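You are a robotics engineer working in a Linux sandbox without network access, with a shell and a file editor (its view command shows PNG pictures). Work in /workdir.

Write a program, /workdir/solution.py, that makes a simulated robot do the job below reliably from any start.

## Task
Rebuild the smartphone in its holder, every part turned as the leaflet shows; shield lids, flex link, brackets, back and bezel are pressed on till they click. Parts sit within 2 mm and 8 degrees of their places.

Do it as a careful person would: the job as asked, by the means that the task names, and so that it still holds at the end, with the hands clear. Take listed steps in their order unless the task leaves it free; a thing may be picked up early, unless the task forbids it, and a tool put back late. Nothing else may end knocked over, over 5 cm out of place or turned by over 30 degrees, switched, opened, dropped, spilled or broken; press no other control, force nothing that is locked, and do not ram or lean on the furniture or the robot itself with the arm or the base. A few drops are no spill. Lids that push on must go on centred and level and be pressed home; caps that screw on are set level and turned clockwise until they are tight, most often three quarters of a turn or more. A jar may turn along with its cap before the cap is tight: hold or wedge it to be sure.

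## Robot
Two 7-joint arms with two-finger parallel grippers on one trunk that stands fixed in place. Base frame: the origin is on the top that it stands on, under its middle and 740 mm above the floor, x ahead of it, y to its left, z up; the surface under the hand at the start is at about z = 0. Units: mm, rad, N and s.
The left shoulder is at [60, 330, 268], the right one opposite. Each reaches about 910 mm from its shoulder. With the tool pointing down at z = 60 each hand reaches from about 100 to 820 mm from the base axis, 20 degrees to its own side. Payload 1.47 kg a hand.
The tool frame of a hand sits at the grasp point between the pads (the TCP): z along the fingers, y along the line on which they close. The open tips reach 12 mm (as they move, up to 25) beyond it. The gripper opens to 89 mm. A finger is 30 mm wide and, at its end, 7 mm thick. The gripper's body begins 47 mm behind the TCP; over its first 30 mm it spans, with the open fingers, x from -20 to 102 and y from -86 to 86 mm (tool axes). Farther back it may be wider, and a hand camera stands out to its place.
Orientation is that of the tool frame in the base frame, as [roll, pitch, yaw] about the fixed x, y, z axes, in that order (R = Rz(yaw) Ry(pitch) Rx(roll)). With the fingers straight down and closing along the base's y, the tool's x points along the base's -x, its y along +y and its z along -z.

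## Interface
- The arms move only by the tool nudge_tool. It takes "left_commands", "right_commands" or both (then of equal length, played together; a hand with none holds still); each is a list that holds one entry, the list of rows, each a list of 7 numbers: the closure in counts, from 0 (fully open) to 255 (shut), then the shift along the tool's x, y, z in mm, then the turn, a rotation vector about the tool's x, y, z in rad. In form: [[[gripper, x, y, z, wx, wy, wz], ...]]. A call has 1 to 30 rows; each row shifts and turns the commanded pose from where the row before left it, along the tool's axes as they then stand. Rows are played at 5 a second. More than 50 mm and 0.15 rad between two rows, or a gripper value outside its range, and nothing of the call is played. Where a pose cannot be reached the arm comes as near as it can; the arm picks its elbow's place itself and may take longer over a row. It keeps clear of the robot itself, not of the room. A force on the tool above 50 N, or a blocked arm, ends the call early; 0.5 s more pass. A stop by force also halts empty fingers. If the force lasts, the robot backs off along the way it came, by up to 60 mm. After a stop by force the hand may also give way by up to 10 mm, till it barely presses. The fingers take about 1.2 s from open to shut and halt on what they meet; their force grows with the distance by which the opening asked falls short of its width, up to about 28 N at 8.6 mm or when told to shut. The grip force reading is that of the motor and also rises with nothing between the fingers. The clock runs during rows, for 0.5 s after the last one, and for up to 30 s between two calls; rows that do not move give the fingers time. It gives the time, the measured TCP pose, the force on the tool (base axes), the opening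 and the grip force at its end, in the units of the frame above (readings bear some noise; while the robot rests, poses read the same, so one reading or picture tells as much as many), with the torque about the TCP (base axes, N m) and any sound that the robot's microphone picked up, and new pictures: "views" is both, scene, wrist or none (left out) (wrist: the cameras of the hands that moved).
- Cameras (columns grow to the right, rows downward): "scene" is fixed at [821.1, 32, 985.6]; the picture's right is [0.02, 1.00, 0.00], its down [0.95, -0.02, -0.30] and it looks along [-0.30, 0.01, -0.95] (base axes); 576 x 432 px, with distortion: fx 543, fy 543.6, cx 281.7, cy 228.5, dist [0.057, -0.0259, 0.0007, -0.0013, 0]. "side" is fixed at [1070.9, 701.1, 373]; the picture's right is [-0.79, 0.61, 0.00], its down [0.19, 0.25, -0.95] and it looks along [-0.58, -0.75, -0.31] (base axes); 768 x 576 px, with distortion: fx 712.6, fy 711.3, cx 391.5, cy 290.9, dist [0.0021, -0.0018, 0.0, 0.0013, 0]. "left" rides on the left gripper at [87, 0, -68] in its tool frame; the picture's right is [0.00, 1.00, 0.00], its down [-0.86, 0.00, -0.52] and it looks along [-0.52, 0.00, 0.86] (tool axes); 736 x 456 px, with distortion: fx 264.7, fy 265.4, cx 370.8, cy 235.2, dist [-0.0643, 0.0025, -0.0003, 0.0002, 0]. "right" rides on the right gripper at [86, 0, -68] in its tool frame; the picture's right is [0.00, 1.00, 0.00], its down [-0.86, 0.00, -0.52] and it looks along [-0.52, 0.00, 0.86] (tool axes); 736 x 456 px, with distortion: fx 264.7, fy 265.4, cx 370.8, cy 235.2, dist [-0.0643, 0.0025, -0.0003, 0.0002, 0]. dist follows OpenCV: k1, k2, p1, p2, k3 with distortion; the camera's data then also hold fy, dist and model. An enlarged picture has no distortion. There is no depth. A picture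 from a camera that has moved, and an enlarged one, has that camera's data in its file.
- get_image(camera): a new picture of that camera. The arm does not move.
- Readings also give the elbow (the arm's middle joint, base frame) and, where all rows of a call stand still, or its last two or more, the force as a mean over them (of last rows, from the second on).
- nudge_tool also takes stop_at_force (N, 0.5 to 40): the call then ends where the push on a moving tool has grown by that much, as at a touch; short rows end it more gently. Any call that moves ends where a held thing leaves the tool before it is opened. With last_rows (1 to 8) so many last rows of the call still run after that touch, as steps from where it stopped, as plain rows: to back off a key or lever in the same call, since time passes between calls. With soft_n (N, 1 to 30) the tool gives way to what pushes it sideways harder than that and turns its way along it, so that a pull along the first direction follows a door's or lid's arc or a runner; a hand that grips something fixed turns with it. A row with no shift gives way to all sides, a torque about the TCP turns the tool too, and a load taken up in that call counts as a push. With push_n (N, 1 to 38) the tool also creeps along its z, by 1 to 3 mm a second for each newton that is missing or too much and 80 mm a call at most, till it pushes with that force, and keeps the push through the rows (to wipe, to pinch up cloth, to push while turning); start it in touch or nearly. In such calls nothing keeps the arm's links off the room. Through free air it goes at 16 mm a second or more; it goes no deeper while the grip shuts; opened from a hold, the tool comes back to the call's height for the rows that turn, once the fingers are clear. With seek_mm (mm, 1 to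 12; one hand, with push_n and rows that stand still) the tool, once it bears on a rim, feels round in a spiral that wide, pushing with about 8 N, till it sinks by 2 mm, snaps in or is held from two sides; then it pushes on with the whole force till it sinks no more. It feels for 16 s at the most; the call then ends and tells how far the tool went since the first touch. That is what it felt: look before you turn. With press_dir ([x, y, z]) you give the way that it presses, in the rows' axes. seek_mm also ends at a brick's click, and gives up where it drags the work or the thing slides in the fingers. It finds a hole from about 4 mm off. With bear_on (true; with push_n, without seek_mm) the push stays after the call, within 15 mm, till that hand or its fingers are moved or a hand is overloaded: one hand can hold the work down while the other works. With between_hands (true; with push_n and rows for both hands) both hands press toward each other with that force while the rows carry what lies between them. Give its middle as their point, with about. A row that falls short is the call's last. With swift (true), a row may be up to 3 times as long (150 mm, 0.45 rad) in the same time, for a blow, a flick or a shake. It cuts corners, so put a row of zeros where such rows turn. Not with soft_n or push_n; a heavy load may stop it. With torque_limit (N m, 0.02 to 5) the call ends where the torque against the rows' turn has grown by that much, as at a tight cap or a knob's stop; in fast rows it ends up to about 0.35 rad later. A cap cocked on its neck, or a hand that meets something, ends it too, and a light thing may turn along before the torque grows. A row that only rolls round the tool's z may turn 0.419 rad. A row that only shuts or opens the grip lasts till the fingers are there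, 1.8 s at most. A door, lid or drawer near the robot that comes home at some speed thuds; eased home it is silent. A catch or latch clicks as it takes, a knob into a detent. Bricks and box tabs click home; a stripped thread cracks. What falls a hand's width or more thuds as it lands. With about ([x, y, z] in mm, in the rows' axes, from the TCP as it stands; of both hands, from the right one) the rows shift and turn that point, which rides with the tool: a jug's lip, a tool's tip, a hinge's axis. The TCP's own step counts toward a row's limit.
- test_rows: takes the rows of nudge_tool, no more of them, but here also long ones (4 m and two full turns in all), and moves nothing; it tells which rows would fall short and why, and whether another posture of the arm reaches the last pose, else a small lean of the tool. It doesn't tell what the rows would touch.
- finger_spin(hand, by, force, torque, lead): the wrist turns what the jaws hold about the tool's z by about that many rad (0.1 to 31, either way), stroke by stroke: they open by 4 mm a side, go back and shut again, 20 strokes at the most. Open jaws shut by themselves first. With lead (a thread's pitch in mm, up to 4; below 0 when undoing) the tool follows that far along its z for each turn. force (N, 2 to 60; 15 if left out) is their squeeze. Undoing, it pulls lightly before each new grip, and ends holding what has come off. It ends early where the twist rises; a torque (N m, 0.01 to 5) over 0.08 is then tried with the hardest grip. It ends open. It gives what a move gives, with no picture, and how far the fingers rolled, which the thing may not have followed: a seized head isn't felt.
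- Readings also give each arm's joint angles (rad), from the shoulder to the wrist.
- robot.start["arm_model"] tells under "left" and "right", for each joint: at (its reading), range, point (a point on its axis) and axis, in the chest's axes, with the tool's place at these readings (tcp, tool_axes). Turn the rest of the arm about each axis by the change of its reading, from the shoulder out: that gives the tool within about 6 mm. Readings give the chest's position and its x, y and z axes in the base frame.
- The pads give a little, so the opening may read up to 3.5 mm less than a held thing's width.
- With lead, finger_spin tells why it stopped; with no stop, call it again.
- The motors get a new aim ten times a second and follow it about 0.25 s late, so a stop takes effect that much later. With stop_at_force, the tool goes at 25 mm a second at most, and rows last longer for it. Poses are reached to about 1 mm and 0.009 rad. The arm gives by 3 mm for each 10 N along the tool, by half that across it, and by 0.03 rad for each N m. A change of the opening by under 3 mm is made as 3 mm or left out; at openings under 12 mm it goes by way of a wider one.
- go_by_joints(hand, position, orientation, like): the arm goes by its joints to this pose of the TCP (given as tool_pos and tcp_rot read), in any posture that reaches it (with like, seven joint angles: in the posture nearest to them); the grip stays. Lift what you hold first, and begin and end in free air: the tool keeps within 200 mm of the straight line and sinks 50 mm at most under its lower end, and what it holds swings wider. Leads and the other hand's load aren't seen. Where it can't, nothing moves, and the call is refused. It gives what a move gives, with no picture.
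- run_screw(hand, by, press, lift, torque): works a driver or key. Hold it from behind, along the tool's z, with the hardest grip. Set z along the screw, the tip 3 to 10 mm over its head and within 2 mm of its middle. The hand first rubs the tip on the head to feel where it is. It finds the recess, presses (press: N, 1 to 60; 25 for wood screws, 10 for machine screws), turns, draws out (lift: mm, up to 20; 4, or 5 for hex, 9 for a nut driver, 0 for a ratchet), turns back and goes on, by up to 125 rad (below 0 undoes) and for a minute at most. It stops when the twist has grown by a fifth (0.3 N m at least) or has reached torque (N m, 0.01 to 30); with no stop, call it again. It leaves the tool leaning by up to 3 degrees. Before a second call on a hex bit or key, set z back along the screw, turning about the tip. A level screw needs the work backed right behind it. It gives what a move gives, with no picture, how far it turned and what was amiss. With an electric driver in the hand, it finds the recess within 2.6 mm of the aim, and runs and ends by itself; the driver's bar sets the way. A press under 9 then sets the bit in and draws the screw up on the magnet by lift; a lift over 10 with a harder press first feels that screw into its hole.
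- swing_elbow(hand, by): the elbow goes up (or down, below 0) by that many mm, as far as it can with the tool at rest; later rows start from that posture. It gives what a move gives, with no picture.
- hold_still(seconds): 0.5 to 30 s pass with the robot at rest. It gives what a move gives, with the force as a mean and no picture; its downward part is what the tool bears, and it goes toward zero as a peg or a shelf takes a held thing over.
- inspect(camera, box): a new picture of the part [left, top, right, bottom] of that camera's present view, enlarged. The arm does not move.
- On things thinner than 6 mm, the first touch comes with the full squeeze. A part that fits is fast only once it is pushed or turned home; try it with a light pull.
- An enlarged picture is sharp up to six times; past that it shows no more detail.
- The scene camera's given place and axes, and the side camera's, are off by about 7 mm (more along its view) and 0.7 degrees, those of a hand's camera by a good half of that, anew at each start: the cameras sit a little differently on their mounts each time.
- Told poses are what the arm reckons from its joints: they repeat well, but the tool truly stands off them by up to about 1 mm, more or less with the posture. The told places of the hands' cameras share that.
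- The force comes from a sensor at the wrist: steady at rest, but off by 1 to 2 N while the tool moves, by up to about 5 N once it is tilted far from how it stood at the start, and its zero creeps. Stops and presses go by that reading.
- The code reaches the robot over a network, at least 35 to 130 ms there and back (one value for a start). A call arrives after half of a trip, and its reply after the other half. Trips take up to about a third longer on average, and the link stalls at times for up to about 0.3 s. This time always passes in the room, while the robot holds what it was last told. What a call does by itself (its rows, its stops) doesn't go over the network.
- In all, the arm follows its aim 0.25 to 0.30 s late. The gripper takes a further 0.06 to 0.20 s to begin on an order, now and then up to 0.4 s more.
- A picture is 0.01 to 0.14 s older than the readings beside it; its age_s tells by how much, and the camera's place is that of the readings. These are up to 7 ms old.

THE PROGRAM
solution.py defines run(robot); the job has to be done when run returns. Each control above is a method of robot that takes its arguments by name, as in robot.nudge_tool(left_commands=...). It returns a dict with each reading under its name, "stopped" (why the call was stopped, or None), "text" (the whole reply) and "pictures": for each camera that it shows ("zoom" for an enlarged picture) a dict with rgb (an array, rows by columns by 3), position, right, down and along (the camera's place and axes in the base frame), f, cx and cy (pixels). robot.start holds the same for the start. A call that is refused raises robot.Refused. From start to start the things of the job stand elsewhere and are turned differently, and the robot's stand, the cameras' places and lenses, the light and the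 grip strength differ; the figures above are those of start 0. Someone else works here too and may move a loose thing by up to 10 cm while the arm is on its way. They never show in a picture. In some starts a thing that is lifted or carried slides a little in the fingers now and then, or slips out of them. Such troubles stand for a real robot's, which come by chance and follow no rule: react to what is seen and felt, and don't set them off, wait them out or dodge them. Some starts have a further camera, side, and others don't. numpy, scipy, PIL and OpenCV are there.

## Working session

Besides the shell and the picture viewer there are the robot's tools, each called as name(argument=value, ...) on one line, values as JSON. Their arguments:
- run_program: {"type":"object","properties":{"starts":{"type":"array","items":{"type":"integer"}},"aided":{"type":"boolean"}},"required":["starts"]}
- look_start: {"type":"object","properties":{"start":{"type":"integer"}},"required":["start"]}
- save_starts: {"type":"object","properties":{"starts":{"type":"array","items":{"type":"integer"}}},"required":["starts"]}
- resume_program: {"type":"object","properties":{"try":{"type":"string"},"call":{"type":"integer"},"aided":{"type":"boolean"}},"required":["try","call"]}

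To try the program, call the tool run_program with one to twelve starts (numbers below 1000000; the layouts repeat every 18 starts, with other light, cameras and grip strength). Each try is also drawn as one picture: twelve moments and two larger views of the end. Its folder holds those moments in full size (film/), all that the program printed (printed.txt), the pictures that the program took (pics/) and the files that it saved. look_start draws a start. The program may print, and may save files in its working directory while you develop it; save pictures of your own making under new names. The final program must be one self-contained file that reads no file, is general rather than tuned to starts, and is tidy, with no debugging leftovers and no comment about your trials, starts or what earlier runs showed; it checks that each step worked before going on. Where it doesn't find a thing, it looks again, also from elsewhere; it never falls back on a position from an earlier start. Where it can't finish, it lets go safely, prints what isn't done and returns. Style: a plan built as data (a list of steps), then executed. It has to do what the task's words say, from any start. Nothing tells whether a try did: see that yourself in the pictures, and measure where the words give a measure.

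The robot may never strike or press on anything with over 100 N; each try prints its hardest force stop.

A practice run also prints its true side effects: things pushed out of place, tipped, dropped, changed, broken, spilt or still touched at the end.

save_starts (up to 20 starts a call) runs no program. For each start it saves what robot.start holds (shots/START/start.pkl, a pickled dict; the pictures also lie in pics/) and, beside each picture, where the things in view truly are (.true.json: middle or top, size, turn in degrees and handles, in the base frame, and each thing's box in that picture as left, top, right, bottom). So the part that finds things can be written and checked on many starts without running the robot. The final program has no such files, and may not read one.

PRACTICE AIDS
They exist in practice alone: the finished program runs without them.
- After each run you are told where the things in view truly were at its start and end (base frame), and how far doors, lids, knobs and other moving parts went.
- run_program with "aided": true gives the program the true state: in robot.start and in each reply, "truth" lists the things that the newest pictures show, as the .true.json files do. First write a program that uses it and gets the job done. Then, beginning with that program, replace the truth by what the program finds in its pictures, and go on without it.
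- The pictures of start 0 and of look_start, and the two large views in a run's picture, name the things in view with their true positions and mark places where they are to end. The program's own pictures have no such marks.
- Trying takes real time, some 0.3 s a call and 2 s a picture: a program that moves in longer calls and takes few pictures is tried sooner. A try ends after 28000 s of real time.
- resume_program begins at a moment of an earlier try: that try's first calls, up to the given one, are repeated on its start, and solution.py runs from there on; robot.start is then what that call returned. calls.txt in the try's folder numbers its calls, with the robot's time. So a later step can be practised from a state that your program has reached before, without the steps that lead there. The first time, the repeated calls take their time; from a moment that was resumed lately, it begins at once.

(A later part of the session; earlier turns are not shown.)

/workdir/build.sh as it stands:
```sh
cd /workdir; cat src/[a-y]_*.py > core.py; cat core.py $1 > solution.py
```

```bash
cd /workdir; tail -c +14000 runs/028_start18/printed.txt | grep -v "^   frame\|refit\|depth error\|  shut\|steered" | cut -c1-150 | head -230
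```

```text
3] [('vibration', ([597.92, 276.13,   6.81]), 0, (0.6))]
[159]  close vibration unit [597.53 276.26   6.23] [('vibration', ([597.45, 276.31,   6.26]), 2, (0.56))]
 choose left cost 8.1 0.66 w 13 tool [12.24 -0.66 26.14] [-178.4    0.     0.9] seat False lift 0.0 pitch 0.0
  touch True 9.28 above wanted 7.74 [-1.4  0.   2.5]
SETBACK the fingers met something
== vibration unit 929.1
[162][163]  close vibration unit [597.45 276.31   6.26] [('vibration', ([597.55, 276.39,   6.51]), 0, (0.69))]
[164]  close vibration unit [597.45 276.31   6.26] [('vibration', ([597.58, 276.39,   6.61]), 0, (0.67))]
 choose left cost 8.42 0.0 w 10 tool [-0.01 -0.01 26.32] [-127.3 -127.3   -0. ] seat False lift 0.0 pitch 0.0
  touch True -0.18 above wanted -1.56 [-1.2 -0.1  2.5]
 aside 0.74 [556.9  309.75  29.03] [180.   -3.6   0. ]
  down True [0.5  0.25 0.27] [-1.3 -0.2  2.5] [ 0.3   0.42 -0.27  2.13  0.19  0.6  -0.14]
== vibration unit 964.8
[167][168]  close vibration unit [557.57 310.21   6.23] [('vibration', ([557.06, 309.4 ,   6.08]), 0, (0.76))]
 choose left cost 4.24 1.13 w 10 tool [ -0.   -10.5   26.32] [127.3 127.3   0. ] seat True lift 0.7 pitch 0.0
  touch True 0.57 above wanted -1.41 [-1.4 -0.1  2.5]
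[172]  held [-0.12  0.24 -0.  ] [-0.46  0.    0.54] 0.93 10.0
[173]  held [ 0.  0. -0.] [-0.12 -0.51  0.17] 0.92 10.0
     down [ 0.02 -0.28  0.17] 0.32 1.9
[175]  after [-0.18  0.23  0.02] [ 1.9  0.1 -0. ] 0.91 0.45
     press 4 -0.19 [-1.7  0.5  4.2] False 
[176]  after [0.25 0.39 0.05] [ 2.  -0.  -0.1] 0.91 0.79
== fingerprint sensor 1021.3
[177][178]  close fingerprint sensor [ 584.87 -274.4     5.78] [('fingerpri', ([ 584.07, -274.2 ,    8.06]), 0, (0.9))]
 choose right cost 2.41 1.13 w 11 tool [10.5  -0.   26.35] [180.  -0.   0.] seat True lift 0.7 pitch 0.0
  touch True -0.7 above wanted -1.4 [-0.9  0.4  2. ]
[182]  held [-0.15  0.22 -0.  ] [-0.06 -1.04 -0.1 ] 0.79 11.1
[183]  held [ 0.06 -0.02  0.  ] [-0.21 -0.29  0.18] 0.83 11.1
     down [-0.38 -0.11  0.35] 0.39 2.2
[185]  after [ 0.36  0.03 -0.04] [ 0.4 -1.2  0.8] 0.98 0.92
     press 4 -0.14 [-1.7 -0.1  3.8] False 
[186]  after [-0.43  0.01  0.02] [-0.3 -0.6  0.3] 0.99 0.89
== main board 1078.9
[187][188]  close main board [ 530.22 -119.9    16.81] [('main boar', ([ 530.21, -120.31,   16.79]), 0, (0.79))]
 choose right cost 3.8 2.04 w 54 tool [-0.   -9.   22.31] [ 127.3 -127.3   -0. ] seat True lift 1.8 pitch 0.0
  touch True -0.36 above wanted -10.19 [-1.6  0.4  2.1]
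[192]  held [-0.12  0.3  -0.  ] [ 0.26 -0.16 -0.51] 0.89 54.0
[193]  held [ 0.11 -0.13 -0.01] [-0.06 -0.44 -0.08] 0.86 54.0
     down [-0.16 -0.2   1.95] 0.32 2.4
     down [ 0.27 -0.27  2.17] 0.31 2.9
[195]  after [ 0.05 -0.41  0.42] [ 0.1  0.  -0.4] 0.96 0.86
     press 4 -1.22 [-2.3 -1.2  5.6] False 
[196]  after [-0.03 -0.24  0.38] [ 0.2  0.1 -0.2] 0.98 0.87
SETBACK it did not go home
== main board 1143.0
[197][198]  close main board [541.77   6.42  31.48] [('main boar', ([542.21,   6.54,  32.01]), 0, (0.83))]
[199]  after [-0.12 -0.03  0.01] [0.3 0.7 0.2] 0.93 0.83
     press 4 -1.38 [-0.6  0.7  5. ] False 
[200]  after [-0.31  0.08  0.46] [0.3 0.2 0.1] 0.96 0.85
== battery 1162.7
[201][202]  close battery [ 565.84 -220.05   16.04] [('battery', ([ 565.03, -220.36,   16.36]), 0, (0.81))]
 choose right cost 5.61 4.74 w 60 tool [-9.    0.   22.27] [  0. 180.   0.] seat True lift 4.5 pitch 0.0
  touch True -0.1 above wanted -11.71 [ 0.6 -1.4  2.4]
[206]  held [ 0.3   0.22 -0.01] [ 0.14  0.   -0.18] 0.97 59.9
[207]  held [ 0.31 -0.08  0.  ] [-0.05 -0.84  0.15] 0.89 59.9
     down [-0.05 -0.52  4.39] 0.57 2.5
     down [0.73 0.21 4.96] 0.81 2.0
     down [ 0.25 -0.41  4.45] 0.45 2.5
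     down [ 0.29 -0.31  4.69] 0.36 2.3
[209]  after [ 0.47 -0.17  0.36] [ 0.7 -1.1  0.3] 0.94 0.86
     press 4 -0.1 [-2.2 -0.1  4.2] False 
[210]  after [ 0.06 -0.38  0.37] [ 0.7 -0.3  0.2] 0.95 0.86
== small shield lid 1238.9
[211][212]  close small shield lid [ 610.5  -140.43   15.44] [('small shi', ([ 610.21, -140.14,   15.74]), 0, (0.76))]
 choose right cost 2.79 2.53 w 11 tool [-10.5    0.    24.75] [  0. 180.   0.] seat True lift 2.2 pitch 0.0
  touch True -0.47 above wanted -8.81 [-1.5  0.8  2.5]
[216]  held [-0.18  0.24 -0.  ] [-0.16 -0.69 -0.21] 1.0 11.1
[217]  held [ 0.07 -0.03  0.  ] [ 0.02 -0.54 -0.  ] 1.0 11.1
     down [-0.24  0.02  1.09] 0.24 2.0
[219]  after [-0.63 -0.16  0.26] [0.4 1.6 0.1] 0.95 0.91
     press 4 1.24 [-1.6  0.1  4. ] False 
     press 10 0.84 [-3.6 -0.8 10.1] False 
      TEXT 1291.8 heard: snap
     press 16 -0.36 [-6.3 -3.1 15.9] True 
[220]  after [-0.27  0.16  0.22] [ 0.8  1.3 -0.3] 0.98 0.92
== large shield lid 1295.4
[221][222]  close large shield lid [611.05 -80.11  13.03] [('large shi', ([610.55, -80.32,  16.11]), 0, (0.61))]
[223]  close large shield lid [611.05 -80.11  13.03] [('large shi', ([610.47, -80.16,  15.81]), 0, (0.59))]
 choose right cost 4.48 2.73 w 13 tool [10.5   0.   24.81] [  0. 180.   0.] seat True lift 2.4 pitch 0.0
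  touch True -0.36 above wanted -8.85 [-1.6  0.8  3. ]
[227]  held [-0.03  0.16 -0.  ] [ 0.04 -0.5  -0.05] 1.0 12.9
[228]  held [ 0.02 -0.   -0.  ] [ 0.05 -0.73 -0.1 ] 1.0 12.9
     down [0.3  0.64 1.65] 0.66 2.3
     down [-0.13  0.59  1.35] 0.65 2.2
     down [-0.14  0.08  1.29] 0.16 2.2
[230]  after [-0.59 -0.06  0.3 ] [ 0.4  8.6 -0. ] 0.76 0.4
     press 4 1.06 [-0.8  1.1  4.2] False 
     press 10 0.76 [-3.6 -0.5 10.7] False 
     press 16 0.96 [-6.1 -2.1 15.8] False 
      TEXT 1382.9 heard: snap
     press 22 -0.54 [-8.9 -4.2 21.8] True 
[231]  after [-0.68  0.02  0.14] [0.3 1.2 0.1] 1.0 0.67
== flex link 1386.5
[232][233]  close flex link [479.6  259.11  14.65] [('flex link', ([480.01, 258.7 ,  15.91]), 0, (0.75))]
 choose left cost 5.78 3.63 w 11 tool [ -0.   -48.75  24.55] [127.3 127.3   0. ] seat True lift 3.3 pitch 0.0
  touch True -1.17 above wanted -8.84 [-1.9 -0.2  2.7]
[237]  held [-0.03  0.12  0.  ] [ 0.01 -0.06 -0.08] 0.9 11.1
[238]  held [ 0.2  -0.04 -0.  ] [0.02 0.66 0.04] 0.87 11.1
     down [ 0.04 -0.08  3.33] 0.19 2.0
[240]  after [ 0.11 -0.17  0.5 ] [1.4 0.1 0.7] 0.77 0.73
     press 4 0.05 [-2.   0.2  4.1] False 
     press 10 -0.05 [-4.   1.3 10.2] False 
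     press 16 -0.15 [-6.9  3.2 15.5] False 
     press 22 -0.05 [-9.7  5.1 20.9] False 
     press 30 -0.15 [-14.4   8.1  29.7] False 
     press 38 -0.25 [-18.8  11.   38.1] False 
     press 4 0.45 [-1.9  0.   3.9] False 
     press 10 0.25 [-4.9  1.8  9.7] False 
     press 16 0.05 [-6.8  2.4 15.3] False 
     press 22 -0.05 [-10.1   5.3  21.9] False 
     press 30 -0.25 [-13.2   7.   30.9] False 
     press 38 -0.45 [-16.8   9.4  36.8] False 
      TEXT 1476.9 heard: snap
[241]  after [-0.14 -0.4   0.17] [ 0.5 -0.2  0.4] 0.74 0.71
== black bracket 1479.1
[242][243]  close black bracket [399.85 189.19  16.29] [('black bra', ([399.36, 188.85,  16.19]), 0, (0.92))]
 choose left cost 2.44 1.13 w 59.4 tool [ 0.   10.5  22.79] [ 127.3 -127.3   -0. ] seat True lift 0.0 pitch 0.0
  touch True -0.19 above wanted -11.99 [-1.7 -0.4  2.5]
[247]  held [0.09 0.2  0.01] [ 0.11  0.93 -0.11] 0.97 59.6
[248]  held [0.1  0.12 0.  ] [ 0.02  0.19 -0.  ] 0.57 59.6
     down [-0.48 -0.64  1.76] 0.72 1.7
     down [-0.11 -0.71  1.84] 0.72 1.7
     down [-0.16 -0.19  2.21] 0.22 2.6
[250]  after [0.06 0.17 0.03] [ 1.2 -0.1  1.1] 0.57 0.89
     press 4 1.06 [-1.8  0.4  3.7] False 
     press 10 0.76 [-3.   1.5  9.1] False 
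      TEXT 1552.2 heard: snap
     press 16 -0.34 [-9.4  4.  16. ] True 
[251]  after [-0.09 -0.99  0.44] [-0.6  0.1  0.9] 0.77 0.88
== silver bracket 1555.8
[252][253]  close silver bracket [464.57 189.59  15.64] [('silver br', ([464.43, 188.5 ,  15.62]), 0, (0.92))]
 choose left cost 1.93 1.13 w 59.4 tool [ -0.   -10.5   22.79] [ 127.3 -127.3   -0. ] seat True lift 0.0 pitch 0.0
  touch True 0.19 above wanted -11.92 [-1.9  0.   2.5]
[257]  held [0.44 0.16 0.  ] [-0.2   1.88  0.05] 0.84 59.6
[258]  held [-0. -0.  0.] [ 0.06  1.2  -0.23] 0.78 59.6
     down [-0.06 -0.06  1.64] 0.09 2.3
[260]  after [-0.6   0.85  0.26] [-1.7  0.3  0.3] 0.78 0.69
     press 4 1.0 [-1.9  0.4  4.2] False 
     press 10 0.7 [-5.3  2.6 11.3] False 
      TEXT 1614.3 heard: snap
     press 16 -0.5 [-7.7  4.2 15.2] True 
[261]  after [0.05 0.12 0.22] [0.  0.3 0. ] 0.98 0.82
== back 1617.9
[262][263]  close back [454.88 369.08  16.62] [('back', ([455.15, 368.68,  17.3 ]), 0, (0.86))]
 choose left cost 4.4 0.86 w 64 tool [-0.   -4.5  21.59] [ 127.3 -127.3   -0. ] seat True lift 0.0 pitch 0.0
  touch True -0.21 above wanted -12.15 [-1.2  0.4  2.2]
[267]  held [-0.05  0.16  0.  ] [ 0.04 -0.05 -0.11] 0.96 64.0
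[268]  held [ 0.13 -0.15 -0.01] [-0.17  0.34  0.04] 0.94 64.0
     down [-0.24  0.11  2.68] 0.43 2.3
     down [0.02 0.07 2.28] 0.22 2.1
[270]  after [0.62 1.07 0.92] [ 1.8 -2.2  0.4] 0.73 0.9
     press 4 2.07 [-0.4 -0.6  3.3] False 
     press 10 1.57 [-3.7  1.2  9.9] False 
     press 16 1.27 [-6.8  3.  16.3] False 
     press 22 1.07 [-10.    5.   21.9] False 
     press 30 0.88 [-13.9   7.3  30.2] False 
     press 38 0.78 [-16.1   9.5  37.7] False 
[271]  after [2.03 1.17 1.01] [ 0.4 -2.5  0.5] 0.76 0.9
SETBACK it is not at its seat
== back 1687.7
[272][273]  close back [575.11   7.06  33.8 ] [('back', ([574.7 ,   6.79,  36.63]), 0, (0.71))]
[274]  close back [575.11   7.06  33.8 ] [('back', ([574.66,   6.67,  36.22]), 3, (0.74))]
 choose left cost 0.14 0.14 w 64 tool [ 0.79  0.14 20.69] [ 125.7 -125.7   -2.3] seat False lift 0.0 pitch 0.0
  touch False -1.6 above wanted -5.71 [-0.6 -0.2 -0.4]
 aside 14.59 [580.87 125.97  28.73] [163.1 -76.1   0. ]
  down True [ 0.13 -0.27  7.77] [-0.5 -0.3 -0.3] [ 0.36  0.56  0.02  1.86 -0.01  0.73 -0.5 ]
== back 1724.2
[277][278]  close back [581.06 125.67   7.78] [('back', ([580.99, 124.7 ,  18.1 ]), 0, (0.83))]
 choose left cost 5.86 0.8 w 64 tool [ 0.    0.   21.59] [ 127.3 -127.3   -0. ] seat True lift 0.0 pitch 0.0
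  touch True -0.44 above wanted -12.64 [-1.5 -0.1  2.2]
[282]  held [-1.32  0.31 -0.03] [-0.75  0.8  -0.05] 0.89 64.0
SETBACK it slid in the fingers
 aside 13.8 [580.94 125.92  28.73] [ 106.7 -145.    -0. ]
  down True [ 0.46 -0.32  6.67] [-1.  0.  2.] [ 0.33  0.56  0.05  1.86 -0.04  0.72 -1.48]
== back 1758.0
[283][284]  close back [581.47 125.64   7.78] [('back', ([580.12, 126.43,  18.27]), 1, (0.9))]
 choose left cost 6.3 0.81 w 64 tool [-0.   -1.5  21.59] [ 127.3 -127.3   -0. ] seat True lift 0.0 pitch 0.0
  touch True 0.52 above wanted -13.27 [-0.7 -0.4  2.1]
[288]  held [-0.08  0.12  0.02] [0.28 0.18 0.09] 0.89 64.0
[289]  held [ 0.18 -0.16  0.01] [-0.13  0.09  0.06] 0.91 64.0
     down [-0.19 -0.58  3.21] 0.7 2.1
     down [-0.25  0.14  3.19] 0.4 1.6
     down [-0.21  0.17  3.  ] 0.36 1.6
[291]  after [0.71 1.34 0.95] [ 1.4 -2.3  0.3] 0.73 0.89
     press 4 2.18 [-0.7 -0.5  3.7] False 
     press 10 1.58 [-2.9  0.5  9.7] False 
     press 16 1.38 [-5.6  2.3 15.5] False 
     press 22 1.18 [-8.9  4.2 21.8] False 
     press 30 0.88 [-11.8   6.7  30.9] False 
     press 38 0.68 [-15.4   8.9  37.9] False 
[292]  after [2.13 1.06 1.  ] [ 0.3 -2.5  0.4] 0.74 0.9
SETBACK it is not at its seat
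== back 1837.5
[293][294]  close back [575.4    6.92  33.8 ] [('back', ([574.72,   6.73,  36.13]), 0, (0.73))]
 choose left cost 0.01 0.01 w 64 tool [ 0.08 -0.01 21.51] [ 127.2 -127.2   -0.3] seat False lift 0.0 pitch 0.0
  touch False -1.32 above wanted -4.41 [-0.6 -0.5 -0.2]
 aside 14.59 [580.76 126.01  28.73] [171.2  55.5   0. ]
  down True [-0.16  0.09  5.27] [-0.8 -0.6  1.6] [ 0.38  0.56 -0.01  1.87  0.    0.71  1.  ]
== back 1871.2
[297][298]  close back [580.91 126.11   7.78] [('back', ([581.83, 126.14,  15.9 ]), 0, (0.58))]
[299]  close back [580.91 126.11   7.78] [('back', ([581.53, 126.41,  12.43]), 9, (0.77))]
 choose left cost 5.92 0.49 w 64 tool [ 2.03  3.01 16.65] [ 122.7 -122.8   -9.2] seat False lift 0.0 pitch 0.0
  touch True 0.37 above wanted -2.71 [-1.1 -0.5  1.9]
 aside 13.79 [577.86 125.77  28.73] [179.6  11.4   0. ]
  down True [ 0.04 -0.37 -3.53] [ 0.1 -0.6  1. ] [ 0.36  0.57  0.02  1.88 -0.01  0.69  0.51]
== back 1911.1
[302][303]  close back [580.99 125.56   7.78] [('back', ([580.44, 126.36,   8.21]), 0, (0.85))]
 choose left cost 6.41 0.83 w 64 tool [ 0.    3.   21.59] [ 127.3 -127.3   -0. ] seat True lift 0.0 pitch 0.0
  touch True 0.07 above wanted -3.23 [-1.5 -0.5  2.2]
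[307]  held [-0.12  0.08  0.03] [0.01 0.08 0.26] 0.94 64.0
[308]  held [ 0.31 -0.09  0.01] [-0.03  0.04  0.07] 0.9 64.0
     down [ 0.02 -0.52  3.13] 0.64 3.3
     down [ 0.02 -0.52  3.13] 0.64 3.1
     down [ 0.02 -0.52  3.13] 0.64 3.0
     down [ 0.02 -0.52  3.13] 0.64 3.2
     down [ 0.02 -0.52  3.13] 0.64 3.1
     down [ 0.02 -0.52  3.13] 0.64 3.0
     down [ 0.02 -0.52  3.13] 0.64 3.2
     down [ 0.02 -0.52  3.13] 0.64 3.1
[310]  after [0.64 0.75 0.94] [ 1.9 -2.2  0.3] 0.74 0.9
     press 4 2.08 [-1.8  0.1  3.7] False 
     press 10 1.58 [-4.6  1.4 11.2] False 
     press 16 1.38 [-7.   2.8 16.2] False 
     press 22 1.18 [-9.3  5.1 21.6] False 
     press 30 0.88 [-13.7   7.7  30.1] False 
     press 38 0.78 [-16.7   9.1  37.4] False 
[311]  after [1.29 0.77 1.54] [ 0.3 -2.2  0.1] 0.8 0.9
SETBACK it did not go home
== back 1999.0
[312][313]  close back [575.63   6.58  33.78] [('back', ([575.06,   6.51,  36.35]), 0, (0.81))]
```

```bash
cd /workdir; ls -la --time-style=full-iso runs/026_start*/printed.txt runs/026_start*/solution.py runs/021_start*/printed.txt runs/025_start12/printed.txt | awk '{print $7,$9}'; for s in 1 3 5; do tail -1 runs/026_start$s/calls.txt | cut -c1-100; done; awk '{print $2,$3,$4}' runs/028_start18/calls.txt | head -5; head -5 runs/028_start18/calls.txt | cut -c1-200
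```

```text
20:23:17.278657382 runs/021_start0/printed.txt
20:23:17.582471462 runs/021_start2/printed.txt
20:23:16.855944450 runs/021_start4/printed.txt
21:10:58.698592139 runs/025_start12/printed.txt
21:14:30.842601087 runs/026_start1/printed.txt
21:12:57.498899000 runs/026_start1/solution.py
21:15:05.930602567 runs/026_start11/printed.txt
21:13:27.359248158 runs/026_start11/solution.py
21:14:43.322601613 runs/026_start12/printed.txt
21:13:00.321155929 runs/026_start12/solution.py
21:14:59.186602282 runs/026_start13/printed.txt
21:13:27.155869473 runs/026_start13/solution.py
21:14:43.650601627 runs/026_start3/printed.txt
21:13:01.198597306 runs/026_start3/solution.py
21:15:01.242602369 runs/026_start5/printed.txt
21:13:22.712284444 runs/026_start5/solution.py
21:15:27.858603492 runs/026_start7/printed.txt
21:13:47.117440970 runs/026_start7/solution.py
21:14:45.134601690 runs/026_start8/printed.txt
21:13:01.391925295 runs/026_start8/solution.py
21:15:01.986602401 runs/026_start9/printed.txt
21:13:26.225676357 runs/026_start9/solution.py
92 84.3 s inspect
97 93.5 s inspect
96 96.9 s inspect
4.2 s go_by_joints
5.3 s nudge_tool
5.5 s inspect
10.9 s go_by_joints
12.1 s nudge_tool
1 4.2 s go_by_joints
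2 5.3 s nudge_tool
3 5.5 s inspect
4 10.9 s go_by_joints
5 12.1 s nudge_tool
```

```bash
cd /workdir && wc -l src/*.py && cat b.sh x_base.py x_none.py
```

```text
  167 src/a_geom.py
  254 src/b_model.py
  148 src/c_parts.py
   54 src/d_0kin.py
  249 src/d_arm.py
  207 src/e_sight.py
   87 src/f_grasp.py
  153 src/g_bench.py
  164 src/h_stock.py
  304 src/i_job.py
   54 src/j_plan.py
 1841 total
cd /workdir; cat x_base.py $* > tmp/x.py; sh build.sh tmp/x.py; python -c "import solution"


import pickle,time,sys,re
np.set_printoptions(precision=2,suppress=True,linewidth=200)
def fmt(p): return f'{p.p} {np.degrees(rotvec_of(p.R)).round(1)}'
LOG=[]
def log(*a): print(*[re.sub(r'array\(|np.float64\(','(',str(x)) for x in a],flush=True)
def keep(tag,v,**k):
    LOG.append(dict(tag=tag,rgb=cv2.imencode('.jpg',np.clip(v.rgb,0,255).astype(np.uint8),[1,95])[1],pose=(v.pose.p,v.pose.R),f=v.f,centre=v.centre,tool=(v.tool.p,v.tool.R),blocks=[(b.pose.p,b.pose.R,b.half) for b in v.blocks],**{n:(x.p,x.R) if isinstance(x,Pose) else x for n,x in k.items()}))
    if tag not in('zoom',): print(f'[{len(LOG)-1}]',end='')
SEEN=set()
def odd(r):
    for l in r['text'].split('\n'):
        if not re.match(r'(t:|left_|right_|chest|truth|(left|right) joints allow)',l) and 'changed by as much as was asked' not in l:
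            k=re.sub(r'[-\d.]+','#',l)
            if k not in SEEN or re.search('heard|leant|left the tool|stopped|short',l): SEEN.add(k); print('      TEXT',r.get('t'),l[:300])
real_run=run
def run(robot):
    t0=time.time(); c0=time.process_time()
    try: real_run(robot)
    finally: pickle.dump(LOG,open('log.pkl','wb')); print('real',round(time.time()-t0),'cpu',round(time.process_time()-c0))
```

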